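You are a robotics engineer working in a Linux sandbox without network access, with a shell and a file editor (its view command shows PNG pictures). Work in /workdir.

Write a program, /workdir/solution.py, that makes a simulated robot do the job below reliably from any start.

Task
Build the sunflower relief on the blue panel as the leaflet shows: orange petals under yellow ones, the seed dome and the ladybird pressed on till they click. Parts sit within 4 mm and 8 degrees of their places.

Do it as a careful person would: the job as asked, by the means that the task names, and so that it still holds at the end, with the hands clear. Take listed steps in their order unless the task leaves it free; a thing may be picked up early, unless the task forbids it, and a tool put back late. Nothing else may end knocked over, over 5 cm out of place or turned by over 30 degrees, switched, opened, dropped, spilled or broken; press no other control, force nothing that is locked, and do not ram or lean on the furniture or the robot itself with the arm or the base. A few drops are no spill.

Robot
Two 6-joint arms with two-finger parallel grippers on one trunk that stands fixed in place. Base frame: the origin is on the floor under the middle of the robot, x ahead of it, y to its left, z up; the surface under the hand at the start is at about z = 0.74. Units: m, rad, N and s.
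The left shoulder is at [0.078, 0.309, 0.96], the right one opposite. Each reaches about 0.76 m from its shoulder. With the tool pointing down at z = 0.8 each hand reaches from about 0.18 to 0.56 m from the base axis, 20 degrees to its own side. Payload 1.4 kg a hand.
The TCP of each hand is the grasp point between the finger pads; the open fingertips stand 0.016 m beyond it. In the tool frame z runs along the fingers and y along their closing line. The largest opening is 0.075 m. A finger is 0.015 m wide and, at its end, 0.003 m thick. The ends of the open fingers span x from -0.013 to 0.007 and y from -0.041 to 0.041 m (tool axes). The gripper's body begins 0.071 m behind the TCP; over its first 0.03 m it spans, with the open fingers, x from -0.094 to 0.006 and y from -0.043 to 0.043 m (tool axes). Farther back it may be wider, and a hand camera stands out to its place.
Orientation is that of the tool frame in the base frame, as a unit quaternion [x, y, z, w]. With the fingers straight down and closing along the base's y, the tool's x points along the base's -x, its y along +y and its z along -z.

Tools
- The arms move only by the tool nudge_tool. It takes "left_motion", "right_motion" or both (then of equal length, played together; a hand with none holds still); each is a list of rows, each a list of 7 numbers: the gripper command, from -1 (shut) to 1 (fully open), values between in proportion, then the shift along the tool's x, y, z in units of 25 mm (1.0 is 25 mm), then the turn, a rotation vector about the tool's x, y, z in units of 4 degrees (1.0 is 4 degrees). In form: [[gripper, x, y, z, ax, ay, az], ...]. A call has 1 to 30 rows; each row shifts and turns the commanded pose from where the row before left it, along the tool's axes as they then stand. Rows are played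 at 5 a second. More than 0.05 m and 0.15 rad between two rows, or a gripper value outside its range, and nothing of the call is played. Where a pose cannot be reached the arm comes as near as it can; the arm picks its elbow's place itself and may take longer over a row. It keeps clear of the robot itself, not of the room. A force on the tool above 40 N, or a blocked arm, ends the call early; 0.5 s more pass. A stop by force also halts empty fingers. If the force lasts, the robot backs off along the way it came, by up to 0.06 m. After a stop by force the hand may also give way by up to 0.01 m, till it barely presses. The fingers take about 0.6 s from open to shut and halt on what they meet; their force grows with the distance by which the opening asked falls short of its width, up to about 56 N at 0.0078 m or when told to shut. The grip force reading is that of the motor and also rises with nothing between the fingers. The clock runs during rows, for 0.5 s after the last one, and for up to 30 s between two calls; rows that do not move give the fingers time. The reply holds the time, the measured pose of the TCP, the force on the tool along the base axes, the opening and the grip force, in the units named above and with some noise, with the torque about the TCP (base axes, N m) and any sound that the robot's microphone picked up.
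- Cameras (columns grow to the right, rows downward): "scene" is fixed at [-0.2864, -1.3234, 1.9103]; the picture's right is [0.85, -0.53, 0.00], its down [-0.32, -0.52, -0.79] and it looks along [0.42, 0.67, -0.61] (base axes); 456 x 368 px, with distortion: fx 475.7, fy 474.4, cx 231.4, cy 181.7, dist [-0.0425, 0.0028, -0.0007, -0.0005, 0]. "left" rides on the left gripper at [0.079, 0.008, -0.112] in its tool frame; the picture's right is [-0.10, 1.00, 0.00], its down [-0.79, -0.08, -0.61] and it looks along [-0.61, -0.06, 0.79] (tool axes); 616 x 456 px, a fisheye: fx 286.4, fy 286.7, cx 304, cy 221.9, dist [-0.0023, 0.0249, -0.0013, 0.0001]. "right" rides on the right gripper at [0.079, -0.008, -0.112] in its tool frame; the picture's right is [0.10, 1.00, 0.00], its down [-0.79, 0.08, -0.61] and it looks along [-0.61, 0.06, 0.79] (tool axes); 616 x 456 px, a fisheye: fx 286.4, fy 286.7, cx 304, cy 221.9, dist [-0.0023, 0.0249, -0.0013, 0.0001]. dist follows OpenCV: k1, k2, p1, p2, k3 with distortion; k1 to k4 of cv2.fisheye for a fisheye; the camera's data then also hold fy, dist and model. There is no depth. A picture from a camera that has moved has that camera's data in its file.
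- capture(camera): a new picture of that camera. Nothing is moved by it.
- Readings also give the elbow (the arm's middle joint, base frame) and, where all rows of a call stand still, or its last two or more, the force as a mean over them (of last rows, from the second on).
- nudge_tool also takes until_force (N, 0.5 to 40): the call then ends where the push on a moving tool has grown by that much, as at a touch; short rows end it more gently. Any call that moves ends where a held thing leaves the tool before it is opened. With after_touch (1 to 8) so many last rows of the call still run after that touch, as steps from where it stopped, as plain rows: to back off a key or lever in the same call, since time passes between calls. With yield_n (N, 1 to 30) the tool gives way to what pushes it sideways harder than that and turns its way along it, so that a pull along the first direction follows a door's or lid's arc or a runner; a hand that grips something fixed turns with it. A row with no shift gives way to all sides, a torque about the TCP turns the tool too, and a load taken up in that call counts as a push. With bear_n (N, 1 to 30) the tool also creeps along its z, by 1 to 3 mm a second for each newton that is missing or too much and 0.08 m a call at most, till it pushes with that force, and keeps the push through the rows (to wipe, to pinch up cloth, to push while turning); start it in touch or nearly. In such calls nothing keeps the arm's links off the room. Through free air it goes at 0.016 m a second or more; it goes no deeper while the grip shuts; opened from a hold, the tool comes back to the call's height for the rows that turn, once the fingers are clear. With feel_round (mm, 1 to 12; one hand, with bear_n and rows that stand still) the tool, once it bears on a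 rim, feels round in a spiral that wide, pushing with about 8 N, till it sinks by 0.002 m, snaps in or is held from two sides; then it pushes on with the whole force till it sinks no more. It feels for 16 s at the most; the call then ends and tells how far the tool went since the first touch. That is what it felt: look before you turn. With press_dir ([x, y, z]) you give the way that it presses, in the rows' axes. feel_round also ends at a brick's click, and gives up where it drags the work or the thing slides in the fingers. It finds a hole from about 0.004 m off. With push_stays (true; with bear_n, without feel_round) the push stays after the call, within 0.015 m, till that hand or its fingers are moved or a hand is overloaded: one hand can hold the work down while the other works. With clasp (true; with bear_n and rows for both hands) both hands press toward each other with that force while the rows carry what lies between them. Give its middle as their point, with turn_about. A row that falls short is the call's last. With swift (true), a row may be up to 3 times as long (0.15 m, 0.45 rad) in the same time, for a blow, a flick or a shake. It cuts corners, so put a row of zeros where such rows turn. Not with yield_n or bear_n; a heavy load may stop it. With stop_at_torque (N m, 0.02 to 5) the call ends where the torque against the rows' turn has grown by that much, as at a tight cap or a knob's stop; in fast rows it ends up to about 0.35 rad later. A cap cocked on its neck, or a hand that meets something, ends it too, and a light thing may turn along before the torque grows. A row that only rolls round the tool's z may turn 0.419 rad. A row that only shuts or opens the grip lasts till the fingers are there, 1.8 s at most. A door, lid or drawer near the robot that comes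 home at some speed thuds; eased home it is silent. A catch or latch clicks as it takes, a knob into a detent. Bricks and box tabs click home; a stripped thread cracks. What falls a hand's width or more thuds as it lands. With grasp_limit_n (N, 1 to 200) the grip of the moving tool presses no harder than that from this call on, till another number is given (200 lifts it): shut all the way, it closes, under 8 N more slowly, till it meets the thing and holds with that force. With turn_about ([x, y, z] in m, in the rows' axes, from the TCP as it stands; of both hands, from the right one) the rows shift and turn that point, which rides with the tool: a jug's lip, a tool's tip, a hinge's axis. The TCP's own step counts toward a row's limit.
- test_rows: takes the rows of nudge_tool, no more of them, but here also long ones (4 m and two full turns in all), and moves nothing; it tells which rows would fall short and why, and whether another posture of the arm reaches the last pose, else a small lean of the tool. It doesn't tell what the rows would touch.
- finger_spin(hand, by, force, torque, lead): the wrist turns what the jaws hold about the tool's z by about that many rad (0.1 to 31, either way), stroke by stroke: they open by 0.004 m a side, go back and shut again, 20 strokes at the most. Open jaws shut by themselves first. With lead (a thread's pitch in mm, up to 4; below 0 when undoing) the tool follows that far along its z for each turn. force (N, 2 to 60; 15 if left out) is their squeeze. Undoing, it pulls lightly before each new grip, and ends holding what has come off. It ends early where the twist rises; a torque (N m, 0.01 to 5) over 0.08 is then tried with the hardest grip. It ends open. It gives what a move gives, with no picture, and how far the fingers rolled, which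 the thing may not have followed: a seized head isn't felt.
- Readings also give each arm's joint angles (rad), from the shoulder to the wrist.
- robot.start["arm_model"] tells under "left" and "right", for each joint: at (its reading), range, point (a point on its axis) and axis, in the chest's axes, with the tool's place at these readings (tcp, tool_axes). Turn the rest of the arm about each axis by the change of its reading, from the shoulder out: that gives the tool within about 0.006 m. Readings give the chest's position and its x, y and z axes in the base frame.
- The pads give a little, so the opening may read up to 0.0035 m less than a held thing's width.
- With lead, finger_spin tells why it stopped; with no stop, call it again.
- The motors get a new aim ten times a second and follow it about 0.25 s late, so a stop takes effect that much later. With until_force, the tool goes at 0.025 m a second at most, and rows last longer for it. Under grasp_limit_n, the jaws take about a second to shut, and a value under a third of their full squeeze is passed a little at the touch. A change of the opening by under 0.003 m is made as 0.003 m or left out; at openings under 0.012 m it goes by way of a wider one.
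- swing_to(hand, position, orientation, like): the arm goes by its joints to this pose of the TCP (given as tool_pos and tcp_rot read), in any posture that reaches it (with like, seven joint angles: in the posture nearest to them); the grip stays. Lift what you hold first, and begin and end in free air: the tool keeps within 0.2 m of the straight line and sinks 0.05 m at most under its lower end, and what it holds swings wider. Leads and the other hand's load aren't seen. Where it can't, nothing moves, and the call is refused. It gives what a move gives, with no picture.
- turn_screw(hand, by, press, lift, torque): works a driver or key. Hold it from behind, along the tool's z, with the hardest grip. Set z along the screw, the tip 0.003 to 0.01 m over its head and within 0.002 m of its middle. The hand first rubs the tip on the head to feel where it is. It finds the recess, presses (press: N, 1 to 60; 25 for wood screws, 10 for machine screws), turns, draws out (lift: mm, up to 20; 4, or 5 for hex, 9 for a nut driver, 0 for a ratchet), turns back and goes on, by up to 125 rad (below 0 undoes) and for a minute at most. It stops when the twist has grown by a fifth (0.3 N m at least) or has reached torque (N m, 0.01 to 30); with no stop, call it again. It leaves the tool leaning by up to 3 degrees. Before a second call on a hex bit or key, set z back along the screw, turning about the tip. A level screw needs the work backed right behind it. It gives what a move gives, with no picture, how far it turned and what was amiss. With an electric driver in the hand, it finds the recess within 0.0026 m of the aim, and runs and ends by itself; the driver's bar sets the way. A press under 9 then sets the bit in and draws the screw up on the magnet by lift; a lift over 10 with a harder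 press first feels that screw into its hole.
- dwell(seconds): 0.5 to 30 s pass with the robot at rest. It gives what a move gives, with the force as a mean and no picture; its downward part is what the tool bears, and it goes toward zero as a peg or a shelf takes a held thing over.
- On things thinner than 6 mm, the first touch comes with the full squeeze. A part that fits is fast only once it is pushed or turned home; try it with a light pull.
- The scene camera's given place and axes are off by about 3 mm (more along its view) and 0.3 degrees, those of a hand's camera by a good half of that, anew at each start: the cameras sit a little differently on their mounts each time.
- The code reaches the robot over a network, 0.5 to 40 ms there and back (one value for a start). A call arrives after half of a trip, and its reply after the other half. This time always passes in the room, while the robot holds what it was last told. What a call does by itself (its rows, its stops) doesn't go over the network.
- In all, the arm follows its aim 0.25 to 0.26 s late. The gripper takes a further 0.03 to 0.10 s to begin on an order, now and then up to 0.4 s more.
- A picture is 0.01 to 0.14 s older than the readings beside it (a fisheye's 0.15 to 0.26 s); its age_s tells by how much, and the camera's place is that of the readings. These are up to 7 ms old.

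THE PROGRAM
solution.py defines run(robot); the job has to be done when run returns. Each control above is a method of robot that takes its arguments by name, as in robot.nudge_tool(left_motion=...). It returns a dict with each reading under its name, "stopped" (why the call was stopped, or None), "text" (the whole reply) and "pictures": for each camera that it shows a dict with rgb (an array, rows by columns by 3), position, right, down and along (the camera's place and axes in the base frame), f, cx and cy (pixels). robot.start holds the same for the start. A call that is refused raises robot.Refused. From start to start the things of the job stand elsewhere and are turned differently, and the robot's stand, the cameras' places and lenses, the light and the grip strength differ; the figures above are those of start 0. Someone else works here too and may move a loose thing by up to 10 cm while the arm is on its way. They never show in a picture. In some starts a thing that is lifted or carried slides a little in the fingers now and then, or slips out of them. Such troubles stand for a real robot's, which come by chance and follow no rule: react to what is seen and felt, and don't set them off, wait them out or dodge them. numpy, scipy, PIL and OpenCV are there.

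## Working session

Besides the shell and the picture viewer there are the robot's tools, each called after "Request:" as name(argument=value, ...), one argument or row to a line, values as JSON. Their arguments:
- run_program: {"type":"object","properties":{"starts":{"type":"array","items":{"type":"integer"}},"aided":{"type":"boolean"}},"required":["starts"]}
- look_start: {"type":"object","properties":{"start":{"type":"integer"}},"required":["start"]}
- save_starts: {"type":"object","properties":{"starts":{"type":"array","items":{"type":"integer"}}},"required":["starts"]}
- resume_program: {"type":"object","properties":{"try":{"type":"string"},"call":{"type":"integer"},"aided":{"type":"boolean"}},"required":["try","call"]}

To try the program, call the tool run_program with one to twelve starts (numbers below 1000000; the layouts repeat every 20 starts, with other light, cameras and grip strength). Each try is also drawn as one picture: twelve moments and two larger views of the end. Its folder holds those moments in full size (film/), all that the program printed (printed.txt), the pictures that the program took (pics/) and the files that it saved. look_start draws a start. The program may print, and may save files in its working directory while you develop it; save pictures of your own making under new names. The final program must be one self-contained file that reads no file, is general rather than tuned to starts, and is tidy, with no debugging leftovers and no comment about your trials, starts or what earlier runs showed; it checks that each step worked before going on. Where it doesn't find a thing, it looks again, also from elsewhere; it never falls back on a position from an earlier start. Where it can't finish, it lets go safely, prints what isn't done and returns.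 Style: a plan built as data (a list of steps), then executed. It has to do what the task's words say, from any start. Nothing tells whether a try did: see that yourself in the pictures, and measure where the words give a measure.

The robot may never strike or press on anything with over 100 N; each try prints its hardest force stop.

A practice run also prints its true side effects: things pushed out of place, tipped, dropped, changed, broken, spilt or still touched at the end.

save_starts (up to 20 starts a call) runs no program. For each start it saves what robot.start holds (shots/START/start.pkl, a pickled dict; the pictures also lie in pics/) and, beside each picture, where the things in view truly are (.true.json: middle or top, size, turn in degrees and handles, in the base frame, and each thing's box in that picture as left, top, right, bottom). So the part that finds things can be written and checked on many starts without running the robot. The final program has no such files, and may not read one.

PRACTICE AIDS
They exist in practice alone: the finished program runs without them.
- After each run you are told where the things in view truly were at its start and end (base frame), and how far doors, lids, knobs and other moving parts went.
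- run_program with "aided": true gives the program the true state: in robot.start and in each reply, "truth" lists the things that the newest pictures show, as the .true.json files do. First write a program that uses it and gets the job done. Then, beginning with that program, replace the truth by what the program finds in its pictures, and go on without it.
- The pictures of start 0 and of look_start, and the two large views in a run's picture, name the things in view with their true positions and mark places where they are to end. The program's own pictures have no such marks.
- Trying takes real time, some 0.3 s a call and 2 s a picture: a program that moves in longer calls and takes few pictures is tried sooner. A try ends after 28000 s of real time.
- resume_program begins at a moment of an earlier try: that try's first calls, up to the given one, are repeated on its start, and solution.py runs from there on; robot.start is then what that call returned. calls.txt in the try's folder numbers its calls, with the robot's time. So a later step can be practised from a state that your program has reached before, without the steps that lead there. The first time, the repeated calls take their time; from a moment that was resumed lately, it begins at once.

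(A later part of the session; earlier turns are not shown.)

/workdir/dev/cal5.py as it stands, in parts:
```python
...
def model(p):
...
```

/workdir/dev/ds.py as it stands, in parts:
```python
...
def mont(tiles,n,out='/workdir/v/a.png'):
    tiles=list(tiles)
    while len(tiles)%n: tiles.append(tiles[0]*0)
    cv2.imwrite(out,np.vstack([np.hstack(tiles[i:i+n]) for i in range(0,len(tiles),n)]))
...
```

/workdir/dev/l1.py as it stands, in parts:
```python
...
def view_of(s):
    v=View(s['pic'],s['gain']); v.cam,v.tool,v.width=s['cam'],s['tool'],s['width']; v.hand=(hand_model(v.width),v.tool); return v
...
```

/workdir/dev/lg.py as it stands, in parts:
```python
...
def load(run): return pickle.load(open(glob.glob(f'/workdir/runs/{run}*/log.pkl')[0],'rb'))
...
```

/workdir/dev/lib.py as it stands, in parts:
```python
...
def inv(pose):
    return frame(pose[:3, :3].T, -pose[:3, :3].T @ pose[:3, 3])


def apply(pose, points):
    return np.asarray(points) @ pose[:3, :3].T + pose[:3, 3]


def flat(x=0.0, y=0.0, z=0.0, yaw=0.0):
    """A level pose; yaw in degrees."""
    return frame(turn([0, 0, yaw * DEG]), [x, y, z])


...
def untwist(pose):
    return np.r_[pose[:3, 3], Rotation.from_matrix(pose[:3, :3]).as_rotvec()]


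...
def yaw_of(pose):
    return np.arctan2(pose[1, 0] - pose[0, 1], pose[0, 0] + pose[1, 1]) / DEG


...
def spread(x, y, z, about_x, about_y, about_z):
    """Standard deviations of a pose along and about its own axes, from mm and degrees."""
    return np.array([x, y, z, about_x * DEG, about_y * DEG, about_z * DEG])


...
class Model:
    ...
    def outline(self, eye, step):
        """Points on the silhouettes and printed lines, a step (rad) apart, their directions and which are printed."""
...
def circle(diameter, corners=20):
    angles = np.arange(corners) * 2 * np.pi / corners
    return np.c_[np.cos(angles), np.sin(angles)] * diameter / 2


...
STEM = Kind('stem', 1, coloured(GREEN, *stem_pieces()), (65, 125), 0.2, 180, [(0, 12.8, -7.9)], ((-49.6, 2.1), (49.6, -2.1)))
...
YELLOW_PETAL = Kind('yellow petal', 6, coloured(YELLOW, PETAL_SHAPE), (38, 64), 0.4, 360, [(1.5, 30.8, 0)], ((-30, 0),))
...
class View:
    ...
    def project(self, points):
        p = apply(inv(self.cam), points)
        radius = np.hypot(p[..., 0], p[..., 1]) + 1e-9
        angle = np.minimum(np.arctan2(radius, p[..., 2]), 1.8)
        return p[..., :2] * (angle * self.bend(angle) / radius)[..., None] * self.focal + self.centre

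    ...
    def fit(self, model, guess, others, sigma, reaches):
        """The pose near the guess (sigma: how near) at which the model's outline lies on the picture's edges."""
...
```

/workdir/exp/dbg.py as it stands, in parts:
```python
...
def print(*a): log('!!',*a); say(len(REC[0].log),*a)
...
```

Request:
run_program(
  starts=[0,4,10,13,16,8],
  aided=true,
)

```text
start 0: the program ran to its end; ended at 1426 s after 810 calls; force stops 0; side effects: none; picture: runs/020_start0/film.png
truly, at the start (base frame, m): blue relief panel middle [0.495, -0.189, 0.763], turned -93.0 degrees; orange petal middle [0.571, -0.015, 0.744], turned -85.0 degrees; orange petal middle [0.681, 0.234, 0.744], turned -175.0 degrees; orange petal middle [0.562, 0.208, 0.744], turned -59.0 degrees; orange petal middle [0.371, 0.104, 0.745], turned 8.0 degrees; orange petal middle [0.67, 0.022, 0.744], turned 17.0 degrees; orange petal middle [0.758, 0.113, 0.744], turned -81.0 degrees; yellow petal middle [0.37, 0.037, 0.745], turned 159.0 degrees; yellow petal middle [0.379, 0.194, 0.744], turned 105.0 degrees; yellow petal middle [0.467, 0.017, 0.744], turned -119.0 degrees; yellow petal middle [0.498, 0.102, 0.745], turned 17.0 degrees; yellow petal middle [0.467, 0.22, 0.744], turned -159.0 degrees; green leaf middle [0.364, -0.4, 0.744], turned -18.0 degrees; green leaf middle [0.419, -0.52, 0.744], turned 102.0 degrees; flower stem middle [0.54, -0.346, 0.744], turned -86.0 degrees; seed ring middle [0.659, -0.501, 0.744], turned 119.0 degrees
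truly, at the end (base frame, m): blue relief panel middle [0.495, -0.189, 0.763], turned -93.0 degrees; orange petal middle [0.547, -0.139, 0.756], turned 88.0 degrees; orange petal middle [0.501, -0.163, 0.756], turned 148.0 degrees; orange petal middle [0.499, -0.216, 0.756], turned -152.0 degrees; orange petal middle [0.543, -0.245, 0.756], turned -92.0 degrees; orange petal middle [0.592, -0.167, 0.756], turned 28.0 degrees; orange petal middle [0.59, -0.22, 0.756], turned -32.0 degrees; yellow petal middle [0.492, -0.189, 0.766], turned 177.0 degrees; yellow petal middle [0.521, -0.145, 0.766], turned 117.0 degrees; yellow petal middle [0.515, -0.236, 0.766], turned -126.0 degrees; yellow petal middle [0.598, -0.194, 0.766], turned -2.0 degrees; yellow petal middle [0.574, -0.147, 0.766], turned 57.0 degrees; yellow petal middle [0.568, -0.239, 0.766], turned -65.0 degrees; green leaf middle [0.378, -0.133, 0.756], turned 77.0 degrees; green leaf middle [0.388, -0.233, 0.756], turned -79.0 degrees; flower stem middle [0.412, -0.185, 0.756], turned -93.0 degrees
810 The sunflower is built.
calls 810 cpu 150

start 4: the program ran to its end; ended at 1427 s after 775 calls; force stops 0; side effects: none; picture: runs/020_start4/film.png
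truly, at the start (base frame, m): blue relief panel middle [0.505, -0.275, 0.763], turned -90.0 degrees; orange petal middle [0.735, -0.05, 0.744], turned -121.0 degrees; orange petal middle [0.477, 0.107, 0.744], turned -101.0 degrees; orange petal middle [0.371, 0.021, 0.744], turned -98.0 degrees; orange petal middle [0.356, -0.122, 0.744], turned -172.0 degrees; orange petal middle [0.611, -0.06, 0.745], turned -180.0 degrees; orange petal middle [0.586, 0.114, 0.744], turned 57.0 degrees; yellow petal middle [0.475, -0.073, 0.745], turned -178.0 degrees; yellow petal middle [0.364, 0.133, 0.744], turned -2.0 degrees; yellow petal middle [0.471, -0.125, 0.745], turned -5.0 degrees; yellow petal middle [0.619, 0.021, 0.744], turned 177.0 degrees; yellow petal middle [0.57, -0.127, 0.745], turned 6.0 degrees; yellow petal middle [0.744, 0.132, 0.744], turned 125.0 degrees; green leaf middle [0.381, -0.509, 0.744], turned 27.0 degrees; green leaf middle [0.429, -0.591, 0.744], turned 163.0 degrees; flower stem middle [0.478, -0.425, 0.744], turned -85.0 degrees
truly, at the end (base frame, m): blue relief panel middle [0.505, -0.275, 0.763], turned -90.0 degrees; orange petal middle [0.601, -0.248, 0.756], turned 30.0 degrees; orange petal middle [0.554, -0.328, 0.756], turned -92.0 degrees; orange petal middle [0.509, -0.248, 0.756], turned 150.0 degrees; orange petal middle [0.509, -0.302, 0.756], turned -150.0 degrees; orange petal middle [0.555, -0.222, 0.756], turned 89.0 degrees; orange petal middle [0.6, -0.302, 0.756], turned -30.0 degrees; yellow petal middle [0.501, -0.274, 0.766], turned 179.0 degrees; yellow petal middle [0.58, -0.229, 0.766], turned 62.0 degrees; yellow petal middle [0.527, -0.32, 0.766], turned -122.0 degrees; yellow petal middle [0.527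, -0.23, 0.766], turned 123.0 degrees; yellow petal middle [0.608, -0.275, 0.766], turned 0.0 degrees; yellow petal middle [0.711, 0.115, 0.745], turned 127.0 degrees; green leaf middle [0.398, -0.324, 0.756], turned -78.0 degrees; green leaf middle [0.385, -0.225, 0.756], turned 79.0 degrees; flower stem middle [0.421, -0.275, 0.756], turned -90.0 degrees
36 the stem is not where it was seen; looking again
42 the stem is not where it was seen; looking again
318 the right arm stopped: stopped in row 20 (right hand): the arm was blocked (hand on something outside); the commanded pose is now the measured one; looking again
326 the orange petal is not where it was seen; looking again
469 the yellow petal is not where it was seen; looking again
475 the yellow petal is not where it was seen; looking again
483 the yellow petal is not where it was seen; looking again
489 the yellow petal is not where it was seen; looking again
495 the yellow petal is not where it was seen; looking again
501 the yellow petal is not where it was seen; looking again
507 the yellow petal is not where it was seen; looking again
513 the yellow petal is not where it was seen; looking again
521 the yellow petal is not where it was seen; looking again
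530 the yellow petal is not where it was seen; looking again
537 the yellow petal is not where it was seen; looking again
546 the yellow petal is not where it was seen; looking again
553 the yellow petal is not where it was seen; looking again
560 the yellow petal is not where it was seen; looking again
567 the yellow petal is not where it was seen; looking again
576 the yellow petal is not where it was seen; looking again
582 the yellow petal is not where it was seen; looking again
588 the yellow petal is not where it was seen; looking again
594 the yellow petal is not where it was seen; looking again
600 the yellow petal is not where it was seen; looking again
606 the yellow petal is not where it was seen; looking again
643 the yellow petal is not where it was seen; looking again
650 the yellow petal is not where it was seen; looking again
657 the yellow petal is not where it was seen; looking again
664 the yellow petal is not where it was seen; looking again
671 the yellow petal is not where it was seen; looking again
678 the yellow petal is not where it was seen; looking again
685 the yellow petal is not where it was seen; looking again
694 the yellow petal is not where it was seen; looking again
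702 the yellow petal is not where it was seen; looking again
727 the yellow petal is not where it was seen; looking again
775 Not done: 1 x yellow petal, 1 x seed ring, 1 x seed dome, 1 x ladybird
calls 775 cpu 267

start 10: the program ran to its end; ended at 1047 s after 657 calls; force stops 0; side effects: none; picture: runs/020_start10/film.png
truly, at the start (base frame, m): blue relief panel middle [0.356, -0.229, 0.763], turned -87.0 degrees; orange petal middle [0.214, 0.153, 0.744], turned 17.0 degrees; orange petal middle [0.323, -0.049, 0.744], turned -164.0 degrees; orange petal middle [0.325, 0.237, 0.744], turned -96.0 degrees; orange petal middle [0.249, 0.079, 0.745], turned -12.0 degrees; orange petal middle [0.627, 0.074, 0.744], turned -67.0 degrees; orange petal middle [0.498, 0.112, 0.744], turned -171.0 degrees; yellow petal middle [0.223, -0.014, 0.744], turned 51.0 degrees; yellow petal middle [0.366, 0.014, 0.744], turned 177.0 degrees; yellow petal middle [0.425, -0.072, 0.744], turned 170.0 degrees; yellow petal middle [0.375, 0.09, 0.744], turned -127.0 degrees; yellow petal middle [0.528, 0.2, 0.744], turned -35.0 degrees; yellow petal middle [0.477, 0.025, 0.744], turned -18.0 degrees; green leaf middle [0.245, -0.422, 0.744], turned -54.0 degrees; green leaf middle [0.215, -0.546, 0.744], turned 175.0 degrees; flower stem middle [0.292, -0.574, 0.744], turned 168.0 degrees
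truly, at the end (base frame, m): blue relief panel middle [0.356, -0.229, 0.763], turned -87.0 degrees; orange petal middle [0.454, -0.25, 0.756], turned -26.0 degrees; orange petal middle [0.359, -0.202, 0.756], turned 153.0 degrees; orange petal middle [0.361, -0.255, 0.756], turned -147.0 degrees; orange petal middle [0.409, -0.28, 0.756], turned -87.0 degrees; orange petal middle [0.45, -0.198, 0.756], turned 33.0 degrees; orange petal middle [0.403, -0.174, 0.756], turned 93.0 degrees; yellow petal middle [0.377, -0.183, 0.766], turned 125.0 degrees; yellow petal middle [0.381, -0.273, 0.766], turned -119.0 degrees; yellow petal middle [0.353, -0.229, 0.766], turned -177.0 degrees; yellow petal middle [0.43, -0.179, 0.766], turned 64.0 degrees; yellow petal middle [0.434, -0.271, 0.766], turned -59.0 degrees; yellow petal middle [0.459, -0.224, 0.766], turned 3.0 degrees; green leaf middle [0.234, -0.186, 0.756], turned 83.0 degrees; green leaf middle [0.253, -0.284, 0.756], turned -73.0 degrees; flower stem middle [0.273, -0.234, 0.756], turned -87.0 degrees
657 The sunflower is built.
calls 657 cpu 95

start 13: the program ran to its end; ended at 1121 s after 684 calls; force stops 0; side effects: none; picture: runs/020_start13/film.png
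truly, at the start (base frame, m): blue relief panel middle [0.355, -0.225, 0.763], turned -90.0 degrees; orange petal middle [0.462, 0.031, 0.744], turned 73.0 degrees; orange petal middle [0.379, -0.01, 0.745], turned 176.0 degrees; orange petal middle [0.347, 0.17, 0.744], turned 134.0 degrees; orange petal middle [0.27, 0.045, 0.744], turned -164.0 degrees; orange petal middle [0.579, 0.052, 0.744], turned 177.0 degrees; orange petal middle [0.213, 0.106, 0.744], turned 2.0 degrees; yellow petal middle [0.227, -0.044, 0.744], turned 9.0 degrees; yellow petal middle [0.22, 0.189, 0.744], turned -169.0 degrees; yellow petal middle [0.359, -0.063, 0.745], turned -6.0 degrees; yellow petal middle [0.564, 0.214, 0.744], turned -25.0 degrees; yellow petal middle [0.466, -0.065, 0.745], turned 1.0 degrees; yellow petal middle [0.483, 0.116, 0.745], turned 173.0 degrees; green leaf middle [0.212, -0.493, 0.744], turned 1.0 degrees; green leaf middle [0.415, -0.49, 0.744], turned 3.0 degrees; flower stem middle [0.284, -0.398, 0.744], turned 76.0 degrees
truly, at the end (base frame, m): blue relief panel middle [0.355, -0.225, 0.763], turned -90.0 degrees; orange petal middle [0.45, -0.199, 0.756], turned 31.0 degrees; orange petal middle [0.404, -0.172, 0.756], turned 90.0 degrees; orange petal middle [0.404, -0.278, 0.756], turned -90.0 degrees; orange petal middle [0.45, -0.252, 0.756], turned -30.0 degrees; orange petal middle [0.359, -0.2, 0.756], turned 152.0 degrees; orange petal middle [0.358, -0.251, 0.756], turned -152.0 degrees; yellow petal middle [0.378, -0.179, 0.766], turned 120.0 degrees; yellow petal middle [0.43, -0.272, 0.766], turned -62.0 degrees; yellow petal middle [0.431, -0.179, 0.766], turned 61.0 degrees; yellow petal middle [0.378, -0.271, 0.766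], turned -120.0 degrees; yellow petal middle [0.457, -0.226, 0.766], turned -1.0 degrees; yellow petal middle [0.352, -0.225, 0.766], turned 180.0 degrees; green leaf middle [0.249, -0.274, 0.756], turned -76.0 degrees; green leaf middle [0.235, -0.176, 0.756], turned 79.0 degrees; flower stem middle [0.272, -0.225, 0.756], turned 90.0 degrees
684 The sunflower is built.
calls 684 cpu 111

start 16: the program ran to its end; ended at 1770 s after 1071 calls; force stops 0; side effects: none; picture: runs/020_start16/film.png
truly, at the start (base frame, m): blue relief panel middle [0.334, -0.234, 0.763], turned -90.0 degrees; orange petal middle [0.271, -0.068, 0.745], turned 1.0 degrees; orange petal middle [0.412, 0.007, 0.745], turned -162.0 degrees; orange petal middle [0.314, 0.117, 0.745], turned 168.0 degrees; orange petal middle [0.227, 0.055, 0.745], turned 8.0 degrees; orange petal middle [0.505, -0.078, 0.744], turned -5.0 degrees; orange petal middle [0.408, 0.134, 0.744], turned 73.0 degrees; yellow petal middle [0.292, -0.016, 0.745], turned 179.0 degrees; yellow petal middle [0.322, 0.184, 0.744], turned 173.0 degrees; yellow petal middle [0.57, 0.035, 0.744], turned -52.0 degrees; yellow petal middle [0.213, 0.181, 0.744], turned -50.0 degrees; yellow petal middle [0.375, -0.088, 0.744], turned 3.0 degrees; yellow petal middle [0.673, 0.024, 0.744], turned -170.0 degrees; green leaf middle [0.192, -0.484, 0.744], turned -77.0 degrees; green leaf middle [0.286, -0.575, 0.744], turned -166.0 degrees; flower stem middle [0.407, -0.397, 0.744], turned -95.0 degrees
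truly, at the end (base frame, m): blue relief panel middle [0.334, -0.235, 0.763], turned -90.0 degrees; orange petal middle [0.383, -0.288, 0.756], turned -92.0 degrees; orange petal middle [0.338, -0.262, 0.756], turned -150.0 degrees; orange petal middle [0.429, -0.263, 0.756], turned -32.0 degrees; orange petal middle [0.337, -0.21, 0.756], turned 153.0 degrees; orange petal middle [0.429, -0.208, 0.756], turned 31.0 degrees; orange petal middle [0.382, -0.182, 0.756], turned 93.0 degrees; yellow petal middle [0.331, -0.236, 0.766], turned -180.0 degrees; yellow petal middle [0.409, -0.189, 0.766], turned 61.0 degrees; yellow petal middle [0.356, -0.19, 0.766], turned 123.0 degrees; yellow petal middle [0.356, -0.281, 0.766], turned -122.0 degrees; yellow petal middle [0.437, -0.235, 0.766], turned 1.0 degrees; yellow petal middle [0.41, -0.281, 0.766], turned -61.0 degrees; green leaf middle [0.214, -0.186, 0.756], turned 81.0 degrees; green leaf middle [0.228, -0.285, 0.756], turned -78.0 degrees; flower stem middle [0.251, -0.236, 0.756], turned -90.0 degrees
90 the right arm stopped: out of reach; looking again
96 the right arm stopped: out of reach; looking again
102 the right arm stopped: out of reach; looking again
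108 the right arm stopped: out of reach; looking again
152 the left arm stopped: out of reach; looking again
153 swing_to was refused: it found no way there; nothing moved; looking again
175 the left arm stopped: out of reach; looking again
199 the left arm stopped: out of reach; looking again
223 the left arm stopped: out of reach; looking again
246 the left arm stopped: out of reach; looking again
268 the left arm stopped: out of reach; looking again
290 the left arm stopped: out of reach; looking again
312 the left arm stopped: out of reach; looking again
336 the left arm stopped: out of reach; looking again
359 the left arm stopped: out of reach; looking again
386 the left arm stopped: out of reach; looking again
869 the right arm stopped: out of reach; looking again
875 the right arm stopped: out of reach; looking again
881 the right arm stopped: out of reach; looking again
887 the right arm stopped: out of reach; looking again
893 the right arm stopped: out of reach; looking again
950 the fingers met something beside the seed ring; looking again
1070 The sunflower is built.
calls 1070 cpu 206

start 8: the program ran to its end; ended at 1297 s after 783 calls; force stops 0; side effects: none; picture: runs/020_start8/film.png
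truly, at the start (base frame, m): blue relief panel middle [0.364, -0.119, 0.763], turned -91.0 degrees; orange petal middle [0.222, 0.032, 0.745], turned 2.0 degrees; orange petal middle [0.594, 0.108, 0.744], turned 168.0 degrees; orange petal middle [0.256, 0.275, 0.744], turned -21.0 degrees; orange petal middle [0.233, 0.205, 0.745], turned 11.0 degrees; orange petal middle [0.464, 0.111, 0.744], turned -3.0 degrees; orange petal middle [0.628, 0.186, 0.744], turned -161.0 degrees; yellow petal middle [0.215, 0.13, 0.745], turned 170.0 degrees; yellow petal middle [0.313, 0.136, 0.744], turned -83.0 degrees; yellow petal middle [0.349, 0.025, 0.745], turned -1.0 degrees; yellow petal middle [0.423, 0.285, 0.744], turned -157.0 degrees; yellow petal middle [0.525, 0.027, 0.745], turned 3.0 degrees; yellow petal middle [0.501, 0.202, 0.745], turned -163.0 degrees; green leaf middle [0.498, -0.372, 0.744], turned 92.0 degrees; green leaf middle [0.334, -0.45, 0.744], turned -18.0 degrees; flower stem middle [0.265, -0.315, 0.744], turned 153.0 degrees
truly, at the end (base frame, m): blue relief panel middle [0.364, -0.119, 0.763], turned -91.0 degrees; orange petal middle [0.461, -0.094, 0.756], turned 29.0 degrees; orange petal middle [0.368, -0.093, 0.756], turned 149.0 degrees; orange petal middle [0.412, -0.173, 0.756], turned -93.0 degrees; orange petal middle [0.368, -0.147, 0.756], turned -149.0 degrees; orange petal middle [0.459, -0.147, 0.756], turned -30.0 degrees; orange petal middle [0.413, -0.067, 0.756], turned 92.0 degrees; yellow petal middle [0.439, -0.167, 0.766], turned -63.0 degrees; yellow petal middle [0.361, -0.119, 0.766], turned 179.0 degrees; yellow petal middle [0.467, -0.121, 0.766], turned -1.0 degrees; yellow petal middle [0.386, -0.165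, 0.766], turned -122.0 degrees; yellow petal middle [0.44, -0.074, 0.766], turned 61.0 degrees; yellow petal middle [0.388, -0.074, 0.766], turned 119.0 degrees; green leaf middle [0.257, -0.167, 0.756], turned -77.0 degrees; green leaf middle [0.245, -0.068, 0.756], turned 79.0 degrees; flower stem middle [0.281, -0.118, 0.756], turned 89.0 degrees
342 the right arm stopped: out of reach; looking again
349 the right arm stopped: out of reach; looking again
400 the right arm stopped: out of reach; looking again
407 the right arm stopped: out of reach; looking again
414 the right arm stopped: out of reach; looking again
421 the right arm stopped: out of reach; looking again
428 the right arm stopped: out of reach; looking again
435 the right arm stopped: out of reach; looking again
783 The sunflower is built.
calls 783 cpu 122
```

```bash
cd /workdir/dev && python chk.py 020; cat lg.py; cat rp.py; grep -v -E "^[0-9]+ (panel|hand|miss|down|left|press)" ../runs/020_start4/log.txt | cut -c1-200 | head -120
```

```text
020_start0 15 max xy 1.3 yaw 3.0 z 0.1 tilt 0 {'seat': 18, 'relay': 9, 'drag': 5, 'feel': 4, 'search': 0}
020_start4 14 max xy 1.9 yaw 3.0 z 0.1 tilt 0 {'seat': 32, 'relay': 20, 'drag': 4, 'feel': 2, 'search': 4}
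020_start8 15 max xy 2.1 yaw 3.0 z 0.1 tilt 0 {'seat': 25, 'relay': 8, 'drag': 1, 'feel': 3, 'search': 0}
020_start10 15 max xy 1.2 yaw 2.0 z 0.1 tilt 0 {'seat': 18, 'relay': 5, 'drag': 1, 'feel': 1, 'search': 0}
020_start13 16 max xy 2.0 yaw 2.0 z 0.1 tilt 0 ring [  3.8   0.   37.8   1.  574. ] {'seat': 18, 'relay': 6, 'drag': 2, 'feel': 2, 'search': 0}
020_start16 16 max xy 2.2 yaw 3.0 z 0.1 tilt 0 ring [   0.2    0.     0.8    0.  1042. ] {'seat': 35, 'drag': 6, 'relay': 8, 'feel': 3, 'search': 0}
from ds import *
import glob
def load(run): return pickle.load(open(glob.glob(f'/workdir/runs/{run}*/log.pkl')[0],'rb'))
if __name__=='__main__':
    st,log=load(sys.argv[1])
    for i in range(int(sys.argv[2]),int(sys.argv[3])):
        n,k,r=log[i]
        side='left' if 'left_motion' in k or k.get('hand')=='left' or k.get('camera')=='left' else 'right'
        if n=='capture': print(i,'capture',side); continue
        rows=k.get(side+'_motion',[])
        extra={a:b for a,b in r.items() if not a.startswith(('left','right','chest','truth','pict','text','time')) and b is not None}
        extra.update({a:b for a,b in r.items() if 'short' in a or 'reach' in a})
        print(i,n[:5],side,len(rows),round(r['time'],1),np.array(r[side+'_tool_pos'])*1e3,np.array(r[side+'_joint angles'])[[0,1,3,4,5,6]],r[side+'_ft_force'],round(r[side+'_width']*1e3,1),extra)
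# replay a logged run through the current solution up to a call; returns the builder. Calls are matched by index.
import sys,pickle,glob,importlib.util,numpy as np,cv2
class Done(BaseException): pass
class Play:
    Refused=RuntimeError
    def __init__(s,start,log,stop): s.start,s.log,s.i,s.stop=start,log,0,stop
    def __getattr__(s,n):
        def f(**k):
            if s.i>=s.stop: raise Done
            m,kk,r=s.log[s.i]; assert m==n,(s.i,m,n); s.i+=1; return r
        return f
def module(run):
    d=glob.glob(f'/workdir/runs/{run}')[0]; spec=importlib.util.spec_from_file_location('sol',d+'/solution.py'); S=importlib.util.module_from_spec(spec); sys.modules['sol']=S; spec.loader.exec_module(S); return S,d
def states(run,calls):
    """state at the given captures of a run, by replaying with that run's own program"""
    S,d=module(run); start,log=pickle.load(open(d+'/log.pkl','rb')); R=Play(start,log,max(calls)+1); out={}; Bs=[]
    S.log=S.print=lambda *a:None
    init=S.Builder.__init__; look=S.Arm.look
    def i2(s,r): init(s,r); Bs.append(s)
    def l2(a):
        i=R.i; v=look(a); b=Bs[0]
        if i in calls: out[i]=dict(pic=log[i][2]['pictures'][a.side],gain=a.gain,cam=v.cam,tool=v.tool,width=v.width,panel=b.panel,bpanel=b.bench.panel and b.bench.panel.pose,grip=b.held and b.held.grip,
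            relief=[(s.points,s.colour,s.traced) for s in b.bench.relief.solids],loose=[(t.kind.name,t.pose) for t in b.bench.loose],truth=log[i][2].get('truth'))
        return v
    S.Builder.__init__=i2; S.Arm.look=l2
    try: S.job(R)
    except Done: pass
    except AssertionError as e: print('diverged',e)
    return out
if __name__=='__main__':
    pickle.dump(states(sys.argv[1],set(range(2000))),open(f'/tmp/S_{sys.argv[1]}.pkl','wb'))
34 == stem seat right 0 0.01 0.01 [ 490.  -416.2] [ 432.1 -266.1]
36 !! the stem is not where it was seen; looking again
40 == stem seat right 0 0.01 0.01 [ 436.8 -406.7] [ 433.4 -265.6]
42 !! the stem is not where it was seen; looking again
46 == stem seat right 0 0.01 0.01 [ 409.9 -404.3] [ 433.4 -265.8]
69 == leaf seat right 0 0.05 0.05 [ 396.5 -501.9] [ 412.1 -315.7]
92 == leaf seat right 12 0.09 0.25 [ 447.3 -584.5] [ 395.4 -216.8]
122 == orange petal seat right 12 0.08 0.1 [ 364.1 -114.4] [ 521.2 -290.2]
138 slid? [-1.  -0.1 -0.8  0.2 -1.3 -0.5] 0.78 68
145 == orange petal seat right 13 0.17 0.32 [375.   30.2] [ 519.8 -236.9]
165 slid? [0.1 0.1 0.1 0.  1.  0.5] 0.73 61
172 == orange petal relay left 17 0.13 1.68 [478.4 120.5] [384.  32.]
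190 == orange petal seat right 4 0.07 0.37 [383.6  32. ] [ 567.5 -315.2]
215 == orange petal relay right 15 0.3 2.38 [618.  -43.3] [ 464. -432.]
232 == orange petal seat right 4 0.15 0.5 [ 467.3 -431.3] [ 565.8 -208.2]
257 feel  it sank and bears again, or is held from two sides; the com [[-0.0011, -0.0011, -0.0062]]
265 == orange petal drag left -568 0.26 0.28 [589.  133.2] [502.4  83.2]
272 touch [-0.3  0.3 -2.3] [-1.6  0.5  4.3]
273 pulled [-86.6 -50.    0. ] [ 2.6 -0.9 -2. ] [ 3.7 -0.3  4.3]
276 == orange petal seat right 6 0.47 0.86 [511.7  86.6] [ 614.1 -285.4]
307 == orange petal drag right -369 3.13 8.04 [742.3 -25.6] [662.3 -25.6]
316 touch [1.  0.2 1.3] [1.6 0.1 4.5]
318 !! the right arm stopped: stopped in row 20 (right hand): the arm was blocked (hand on something outside); the commanded pose is now the measured one; looking again
322 == orange petal relay left 19 0.36 2.27 [424.6 254.4] [368.  16.]
326 !! the orange petal is not where it was seen; looking again
330 == orange petal drag right -179 0.99 0.51 [672.  -20.6] [572.  -20.6]
337 touch [ 1.5 -0.5  1.2] [3.  1.3 4.5]
338 pulled [-100.    0.    0.] [0.5 1.7 0.1] [5.4 1.3 4.8]
341 == orange petal relay right 15 0.41 2.42 [585.2 -23.3] [416.  16.]
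350 slid? [-0.7 -0.1 -1.4  0.   1.2 -0.4] 0.82 56
357 == orange petal seat right 6 0.6 0.86 [416.6  20.4] [ 613.5 -231.6]
390 == yellow petal seat right 12 0.09 0.07 [483.4 -58.9] [ 515.4 -260.9]
401 slid? [ 2.8  0.1  0.7 -0.1 -2.1  0.9] 0.74 69
403 slid? [ 3.   0.2  1.6 -0.3 -3.   0.8] 0.74 67
406 slid? [ 1.7  0.1 -0.1  0.1 -1.7  1.1] 0.76 71
413 == yellow petal seat right 0 0.11 0.3 [ 479.8 -110.5] [ 543.1 -306. ]
436 feel  it sank and bears again, or is held from two sides; the com [[0.0003, -0.001, -0.0068]]
438 slid? [ 0.3 -0.1 -1.8 -0.3  0.4 -0. ] 0.8 82
444 == yellow petal seat right 6 0.21 0.84 [ 580.3 -109. ] [ 621.1 -257.9]
467 == yellow petal seat right 6 0.3 0.91 [364.4 147.4] [ 593.4 -212.8]
469 !! the yellow petal is not where it was seen; looking again
473 == yellow petal seat right 6 0.32 0.91 [369.9 146.4] [ 593.5 -212.7]
475 !! the yellow petal is not where it was seen; looking again
481 search yellow petal
481 == yellow petal seat right 6 0.34 0.91 [367.7 150.3] [ 593.5 -212.6]
483 !! the yellow petal is not where it was seen; looking again
487 == yellow petal seat right 6 0.31 0.91 [370.6 146.2] [ 593.5 -212.6]
489 !! the yellow petal is not where it was seen; looking again
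493 == yellow petal seat right 6 0.31 0.91 [369.2 146.3] [ 593.5 -212.6]
495 !! the yellow petal is not where it was seen; looking again
499 == yellow petal seat right 6 0.31 0.91 [369.2 146.3] [ 593.5 -212.6]
501 !! the yellow petal is not where it was seen; looking again
505 == yellow petal seat right 6 0.31 0.91 [370.1 146.6] [ 593.5 -212.6]
507 !! the yellow petal is not where it was seen; looking again
511 == yellow petal seat right 6 0.31 0.91 [369.3 146.4] [ 593.5 -212.6]
513 !! the yellow petal is not where it was seen; looking again
517 == yellow petal relay left 31 0.39 1.52 [626.4  42.1] [464. -48.]
521 !! the yellow petal is not where it was seen; looking again
528 search yellow petal
528 == yellow petal relay left 31 0.4 1.51 [626.8  41.9] [496. -96.]
530 !! the yellow petal is not where it was seen; looking again
535 == yellow petal relay left 31 0.42 1.51 [627.6  40.5] [480. -96.]
537 !! the yellow petal is not where it was seen; looking again
544 search yellow petal
544 == yellow petal relay left 31 0.39 1.52 [626.1  41.8] [480. -48.]
546 !! the yellow petal is not where it was seen; looking again
551 == yellow petal relay left 31 0.41 1.51 [627.4  40.8] [480. -80.]
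553 !! the yellow petal is not where it was seen; looking again
558 == yellow petal relay left 31 0.42 1.51 [627.8  40.9] [480. -48.]
560 !! the yellow petal is not where it was seen; looking again
565 == yellow petal relay left 31 0.41 1.51 [627.3  41.1] [464. -80.]
567 !! the yellow petal is not where it was seen; looking again
572 == yellow petal seat right 12 6.44 0.13 [ 475.3 -160.3] [ 540.6 -214.1]
576 !! the yellow petal is not where it was seen; looking again
580 == yellow petal seat right 6 0.32 0.91 [366.9 147.4] [ 593.5 -212.6]
582 !! the yellow petal is not where it was seen; looking again
586 == yellow petal seat right 6 0.31 0.91 [368.9 146.6] [ 593.5 -212.6]
588 !! the yellow petal is not where it was seen; looking again
592 == yellow petal seat right 6 0.31 0.91 [370.1 146.2] [ 593.5 -212.6]
594 !! the yellow petal is not where it was seen; looking again
598 == yellow petal seat right 6 0.31 0.91 [370.2 146.1] [ 593.5 -212.6]
600 !! the yellow petal is not where it was seen; looking again
604 == yellow petal seat right 6 0.31 0.91 [370.6 146. ] [ 593.5 -212.5]
606 !! the yellow petal is not where it was seen; looking again
612 search yellow petal
612 == yellow petal seat right 6 0.34 0.91 [367.4 150.4] [ 593.5 -212.4]
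639 == yellow petal relay left 31 0.42 1.52 [630.1  41.9] [464. -80.]
643 !! the yellow petal is not where it was seen; looking again
648 == yellow petal relay left 31 0.42 1.52 [627.9  41.3] [464. -96.]
650 !! the yellow petal is not where it was seen; looking again
655 == yellow petal relay left 31 0.41 1.53 [627.7  41.4] [400. -48.]
657 !! the yellow petal is not where it was seen; looking again
662 == yellow petal relay left 31 0.41 1.52 [627.5  41.6] [416. -80.]
664 !! the yellow petal is not where it was seen; looking again
669 == yellow petal relay left 31 0.4 1.51 [627.   41.8] [496. -80.]
671 !! the yellow petal is not where it was seen; looking again
676 == yellow petal relay left 31 0.4 1.52 [627.1  41.3] [416. -48.]
678 !! the yellow petal is not where it was seen; looking again
683 == yellow petal relay left 31 0.4 1.51 [627.1  41.6] [480. -80.]
685 !! the yellow petal is not where it was seen; looking again
690 == yellow petal seat right 14 6.87 0.9 [ 644.5 -157.9] [ 540.7 -213.8]
694 !! the yellow petal is not where it was seen; looking again
698 == yellow petal relay left 31 0.43 1.51 [630.3  42.7] [496. -96.]
702 !! the yellow petal is not where it was seen; looking again
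707 == yellow petal relay left 31 0.41 1.52 [627.4  41.5] [480. -48.]
723 == yellow petal seat right 14 6.75 0.9 [ 639.5 -157.8] [ 540.9 -213.6]
727 !! the yellow petal is not where it was seen; looking again
731 == yellow petal seat right 12 0.07 0.13 [480. -48.] [ 541.  -213.5]
760 == yellow petal drag left -536 2.16 8.4 [748.1 158.6] [713.5 138.6]
768 touch [ 0.7 -2.  -0.3] [-4.6  1.2  5.4]
769 pulled [-34.6 -20.    0. ] [ 1.7 -4.  -0.5] [ 4.8 -0.2  4.8]
775 !! Not done: 1 x yellow petal, 1 x seed ring, 1 x seed dome, 1 x ladybird
```

View /workdir/runs/020_start4/film.png

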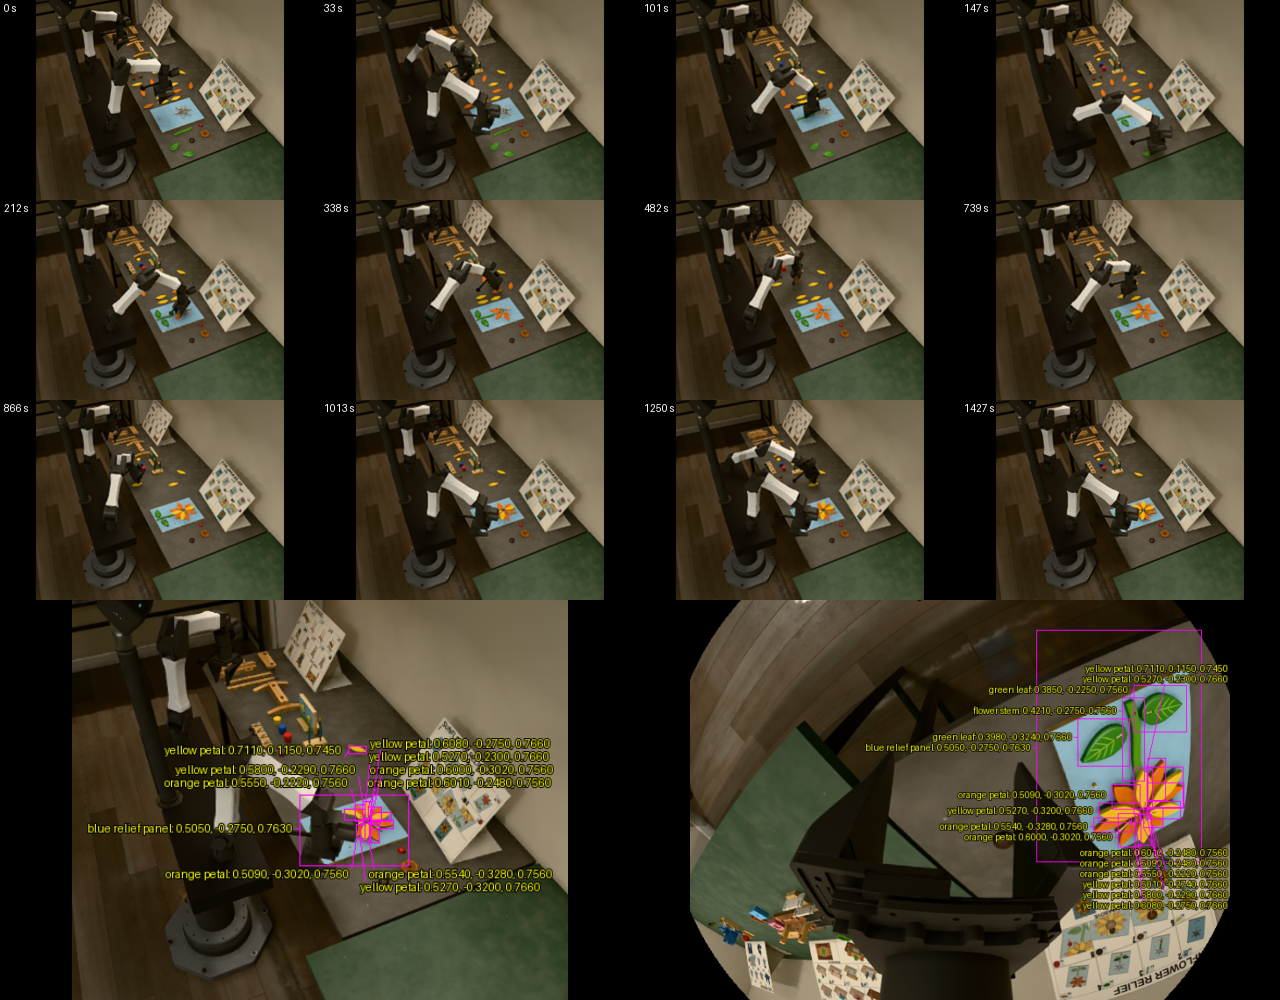

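```bash
cd /workdir/dev && cat ds.py; cat l1.py | head -30; python lg.py 020_start4 312 326; python lg.py 020_start4 466 474; python lg.py 020_start4 516 522; python lg.py 020_start4 764 775;  (time python rp.py 020_start4) 2>&1 | tail -5
```

```text
from lib import *
import pickle,time,sys
np.set_printoptions(precision=2,suppress=True,linewidth=170)
par5,poses5=pickle.load(open('/workdir/dev/cal5.pkl','rb'))
def tpose(t):
    if 'panel' in t['name']: return flat(t['centre'][0]*1e3,t['centre'][1]*1e3,752,t['yaw']+90)
    return flat(t['centre'][0]*1e3,t['centre'][1]*1e3,740,t['yaw']+90*('stem' in t['name']))
def dataset(s):
    st,L=pickle.load(open(f'/workdir/runs/005_start{s}/log.pkl','rb'))
    P=tpose([t for t in st['truth'] if 'panel' in t['name']][0]); out=[]
    for i,(r,k) in enumerate(L):
        v=View(k['pictures']['right']); v.read=v.cam; v.cam=P@inv(poses5[s,i]); v.r=r; out.append(v)
    return st,P,out
def tile(v,M,w=(45,25),sc=7,g=1.3):
    gx,gy=np.meshgrid(np.arange(-w[0],w[0],1/sc),np.arange(w[1],-w[1],-1/sc)); return np.clip(sample(v.rgb,v.project(apply(M,np.stack([gx,gy,0*gx],-1))),cv2.INTER_CUBIC)*g,0,255).astype(np.uint8)[...,::-1].copy()
def crop(v,p,r=25,sc=6,gam=.7,pts=None):
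    u=v.project(np.array(p,float)); M=np.array([[1/sc,0,u[0]-r],[0,1/sc,u[1]-r]])
    im=cv2.warpAffine(v.rgb,M,(2*r*sc,2*r*sc),flags=cv2.INTER_CUBIC|cv2.WARP_INVERSE_MAP)
    im=(255*(im.clip(0,255)/255)**gam).astype(np.uint8)[...,::-1].copy()
    if pts is not None:
        for q in (v.project(pts)-u+r)*sc: cv2.circle(im,(int(round(q[0])),int(round(q[1]))),1,(255,0,255),-1)
    return im[::-1,::-1]
def mont(tiles,n,out='/workdir/v/a.png'):
    tiles=list(tiles)
    while len(tiles)%n: tiles.append(tiles[0]*0)
    cv2.imwrite(out,np.vstack([np.hstack(tiles[i:i+n]) for i in range(0,len(tiles),n)]))
def handmask(v):
    cv2.fillPoly(v.free,[np.array([[222,165],[242,165],[232,295],[362,300],[362,178],[385,178],[485,300],[430,456],[170,456],[105,300]])],0)
class Replay:
    def __init__(s,path): s.start,s.log=pickle.load(open(path,'rb')); s.i=0
    def __getattr__(s,n):
        def f(**k):
            while s.log[s.i][0]!=n: s.i+=1
            s.i+=1; return s.log[s.i-1][2]
        return f
def surveyed(path):
    robot=Replay(path); arms=[Arm(robot,s) for s in ('right','left')]; B=Bench(arms); views=[]
    for n,k,r in robot.log:
        if len(views)==(16 if path.split("/")[-2]>"013" else 13 if path.split("/")[-2]>"011" else 12): break
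        if n=='nudge_tool':
            for a in arms: a.take(r)
        if n=='capture': views.append(arms[k['camera']=='left'].look())
    return robot,arms,B,views
from ds import *
def view_of(s):
    v=View(s['pic'],s['gain']); v.cam,v.tool,v.width=s['cam'],s['tool'],s['width']; v.hand=(hand_model(v.width),v.tool); return v
if __name__=='__main__':
  S=pickle.load(open(f'/tmp/S_{sys.argv[1]}.pkl','rb')); tiles=[]
  for i,s in S.items():
    if not int(sys.argv[2])<=i<=int(sys.argv[3]): continue
    v=view_of(s); L=[p for n,p in s['loose'] if n=='ladybird']; tr=[t for t in s['truth'] if 'lady' in t['name']]
    if not L: continue
    f=check_part(v,LADYBIRD,L[-1],[v.hand])
    print(i,len(L),'known',round(yaw_of(L[-1])),'fit',f and (round(yaw_of(f.pose)),round(f.support,2),f.count),'truth',[t['yaw'] for t in tr],'dist',round(np.linalg.norm(v.cam[:3,3]-L[-1][:3,3])))
    tiles.append(crop(v,L[-1][:3,3]+[0,0,7],r=30,sc=4,pts=f and apply(f.pose,LADYBIRD_PATTERN[0][LADYBIRD_PATTERN[2]&((LADYBIRD_PATTERN[1]*unit(apply(inv(f.pose),v.cam[:3,3])-LADYBIRD_PATTERN[0])).sum(1)>.35)][::4])).copy())
  mont(tiles,5)
312 capture right
313 nudge right 12 539.5 [749.4 -74.5 756.5] [ 0.38  1.54  0.59  0.02  1.59 -1.62] [-0.9, -0.8, 1.2] 0.0 {}
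314 nudge right 6 541.2 [752.  -74.1 748.7] [ 0.38  1.59  0.53  0.02  1.59 -1.62] [-0.8, 0.5, 1.3] 0.0 {}
315 nudge right 18 545.4 [751.6 -76.2 744.4] [ 0.38  1.6   0.54  0.01  1.59 -1.62] [-1.0, -0.8, 5.0] 0.0 {}
316 nudge right 20 550.4 [678.1 -71.1 752.1] [ 0.44  1.24  1.33 -0.45  1.64 -1.6 ] [0.5, -0.2, -0.9] 0.0 {'stopped': 'stopped in row 20 (right hand): the arm was blocked (hand on something outside); the commanded pose is now the measured one', 'stops so far': 1, 'stopped in row 20 (right hand)': 'the arm was blocked (hand on something outside); the commanded pose is now the measured one'}
317 dwell right 0 551.9 [676.7 -71.7 749.7] [ 0.44  1.24  1.33 -0.44  1.64 -1.6 ] [0.8, 0.1, 0.0] 0.0 {'stops so far': 1}
318 nudge right 8 554.0 [675.2 -73.6 801.5] [ 0.44  1.09  1.38 -0.31  1.64 -1.6 ] [1.5, 0.8, -0.1] 0.0 {'stops so far': 1}
319 swing right 0 554.8 [675.4 -74.1 801.3] [ 0.44  1.09  1.38 -0.31  1.64 -1.6 ] [-0.5, -0.4, -0.3] 0.0 {'stops so far': 1}
320 nudge right 3 556.3 [675.1 -73.6 801.4] [ 0.44  1.09  1.38 -0.31  1.64 -1.6 ] [-0.3, -0.3, 1.5] 74.8 {'stops so far': 1}
321 capture right
322 nudge right 30 565.0 [ 266.2 -456.2  898. ] [-0.64  0.22  1.92  1.06  1.56 -0.07] [1.1, -0.5, 0.0] 74.8 {'stops so far': 1}
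323 nudge left 30 571.9 [432.5 233.6 891.1] [ 0.48  0.58  1.59  1.1   2.05 -1.27] [-0.4, -0.4, 1.5] 42.5 {'stops so far': 1}
324 nudge left 7 573.8 [425.7 235.9 779.1] [ 0.48  0.79  1.75  0.74  2.05 -1.26] [0.5, -1.5, 1.0] 42.5 {'stops so far': 1}
325 capture left
466 capture right
467 nudge right 24 811.4 [364.7 127.4 783.3] [1.02 1.08 0.98 0.86 2.   0.93] [0.3, 0.3, 0.1] 46.6 {'stops so far': 1}
468 capture right
469 nudge right 7 813.8 [364.2 126.2 813.6] [1.02 1.04 0.92 0.96 2.   0.93] [0.8, -0.2, -0.7] 46.6 {'stops so far': 1}
470 swing right 0 814.5 [364.3 125.5 812.8] [1.02 1.04 0.92 0.96 2.   0.93] [-0.9, -0.5, 1.1] 46.6 {'stops so far': 1}
471 nudge right 3 816.0 [364.4 126.6 814. ] [1.02 1.05 0.92 0.97 2.   0.93] [-1.3, -1.6, -0.2] 74.6 {'stops so far': 1}
472 capture right
473 nudge right 6 819.1 [369.  127.  781.9] [1.02 1.09 0.96 0.87 2.01 0.93] [-1.0, 0.4, 0.4] 46.6 {'stops so far': 1}
516 capture right
517 nudge right 28 885.6 [ 265.2 -454.5  898.7] [-0.64  0.21  1.93  1.06  1.56 -0.06] [1.0, 0.4, 0.0] 74.6 {'stops so far': 1}
518 nudge left 30 892.6 [479.2  78.9 939.1] [0.56 0.36 1.67 0.46 1.87 0.37] [-4.2, 1.7, -0.2] 47.1 {'stops so far': 1}
519 nudge left 19 896.9 [609.5  18.5 788.4] [0.52 1.14 0.95 0.39 1.85 0.34] [1.2, -1.3, -0.8] 47.1 {'stops so far': 1}
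520 capture left
521 nudge left 3 898.5 [608.7  18.8 786.2] [0.52 1.14 0.95 0.39 1.85 0.35] [-2.3, 0.7, 0.3] 51.9 {'stops so far': 1}
764 capture left
765 nudge left 12 1387.6 [758.3 132.  774.9] [ 0.3   1.44  0.71  0.01  1.6  -1.55] [-2.0, 0.6, 0.7] 0.0 {'stops so far': 1}
766 nudge left 6 1389.3 [759.5 132.9 762.7] [ 0.3   1.48  0.68 -0.01  1.61 -1.55] [-3.2, 0.3, 1.5] 0.0 {'stops so far': 1}
767 nudge left 17 1393.2 [758.6 132.7 759.7] [ 0.3   1.49  0.68 -0.01  1.61 -1.54] [-1.4, 0.6, 5.2] 0.0 {'stops so far': 1}
768 nudge left 15 1396.8 [724.1 111.7 759.2] [ 0.36  1.33  1.02 -0.18  1.64 -1.51] [2.8, 0.1, 5.2] 0.0 {'stops so far': 1}
769 nudge left 13 1399.9 [724.8 110.9 818.5] [ 0.36  1.19  1.05 -0.07  1.65 -1.51] [3.8, -1.0, -1.1] 0.0 {'stops so far': 1}
770 nudge left 3 1401.4 [723.2 110.3 816.2] [ 0.36  1.19  1.06 -0.07  1.64 -1.51] [2.1, -1.2, -0.8] 49.9 {'stops so far': 1}
771 capture left
772 nudge left 30 1419.4 [398.7 193.  980.4] [ 0.52 -0.35  2.53  0.01  1.77 -1.42] [3.3, -1.0, -0.1] 49.9 {'stops so far': 1}
773 nudge left 30 1425.9 [276.6 462.6 976.1] [-0.65  0.14  1.68  1.29  1.55 -0.02] [-0.8, -1.3, -0.4] 49.9 {'stops so far': 1}
774 nudge left 1 1426.6 [276.6 462.6 976.1] [-0.65  0.14  1.68  1.29  1.55 -0.02] [-0.5, -1.1, -1.4] 49.9 {'stops so far': 1}

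real	4m55.340s
user	5m42.724s
sys	0m2.011s
```

```bash
cd /workdir/dev && cat > m1.py <<'E'
from l1 import *
S=pickle.load(open('/tmp/S_020_start4.pkl','rb')); tiles=[]
for i,kind,xy in ((35,STEM,(490,-416)),(41,STEM,(437,-407)),(468,YELLOW_PETAL,(364,147)),(474,YELLOW_PETAL,(369,147)),(520,YELLOW_PETAL,(626,42)),(529,YELLOW_PETAL,(626,42))):
    s=S[i]; v=view_of(s); L=[p for n,p in s['loose'] if n==kind.name]; p=min(L,key=lambda p:np.hypot(*(p[:2,3]-xy)))
    print(i,v.width,[(np.round(np.array(t['centre'])*1e3),t['yaw']) for t in s['truth'] if kind.name in t['name'] and np.hypot(*(np.array(t['centre'][:2])*1e3-xy))<90],yaw_of(p))
    for yaw in (0,180):
        f=v.fit(kind.model,p@flat(yaw=yaw),[v.hand],spread(6, 6, 3, 0.7, 0.7, 15),(7,4,2,2)); print('  ',f.support,f.count,untwist(inv(p)@f.pose))
    im=v.rgb.clip(0,255).astype(np.uint8)[...,::-1].copy()
    for q in v.project(apply(p,kind.model.outline(apply(inv(p),v.cam[:3,3]),0.02)[0])): cv2.circle(im,tuple(map(int,q.round())),1,(255,0,255),-1)
    tiles.append(im[::-1,::-1])
mont(tiles,2)
E
python m1.py
```

```text
35 28.75 [] 6.215599017955642
   0.0 0 [0. 0. 0. 0. 0. 0.]
   0.0 0 [0.   0.   0.   0.   0.   3.14]
41 28.5 [(array([ 396., -411.,  744.]), -85.0)] 5.115349103037506
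   0.5226130653266332 104 [-16.31   3.44  -1.93  -0.     0.     0.04]
   0.5320197044334976 108 [-17.44   3.52  -1.77   0.    -0.    -3.1 ]
468 46.5 [(array([364., 133., 744.]), -2.0)] -0.8095714036721094
   0.5638297872340425 53 [ 2.31 -1.45  3.56  0.    0.01 -0.  ]
   0.3870967741935484 36 [ 3.18 -1.36  2.6   0.02 -0.    3.14]
474 46.5 [(array([364., 133., 744.]), -2.0)] -1.0416190683198032
   0.6105263157894737 58 [-1.63 -1.59  3.74  0.    0.01 -0.  ]
   0.4 38 [-0.39 -1.61  2.58  0.01 -0.    3.13]
520 47.0 [(array([619.,  21., 744.]), 177.0)] 179.007205931111
   0.6219512195121951 51 [ 0.36 -1.02  2.3  -0.   -0.01  0.01]
   0.42528735632183906 37 [ 1.07 -1.06  2.09 -0.01 -0.   -3.14]
529 47.0 [(array([619.,  21., 744.]), 177.0)] 179.47699555202706
   0.5476190476190477 46 [ 2.18  1.75  1.95 -0.   -0.   -0.01]
   0.36363636363636365 32 [2.35 1.71 1.63 0.01 0.01 3.12]
```

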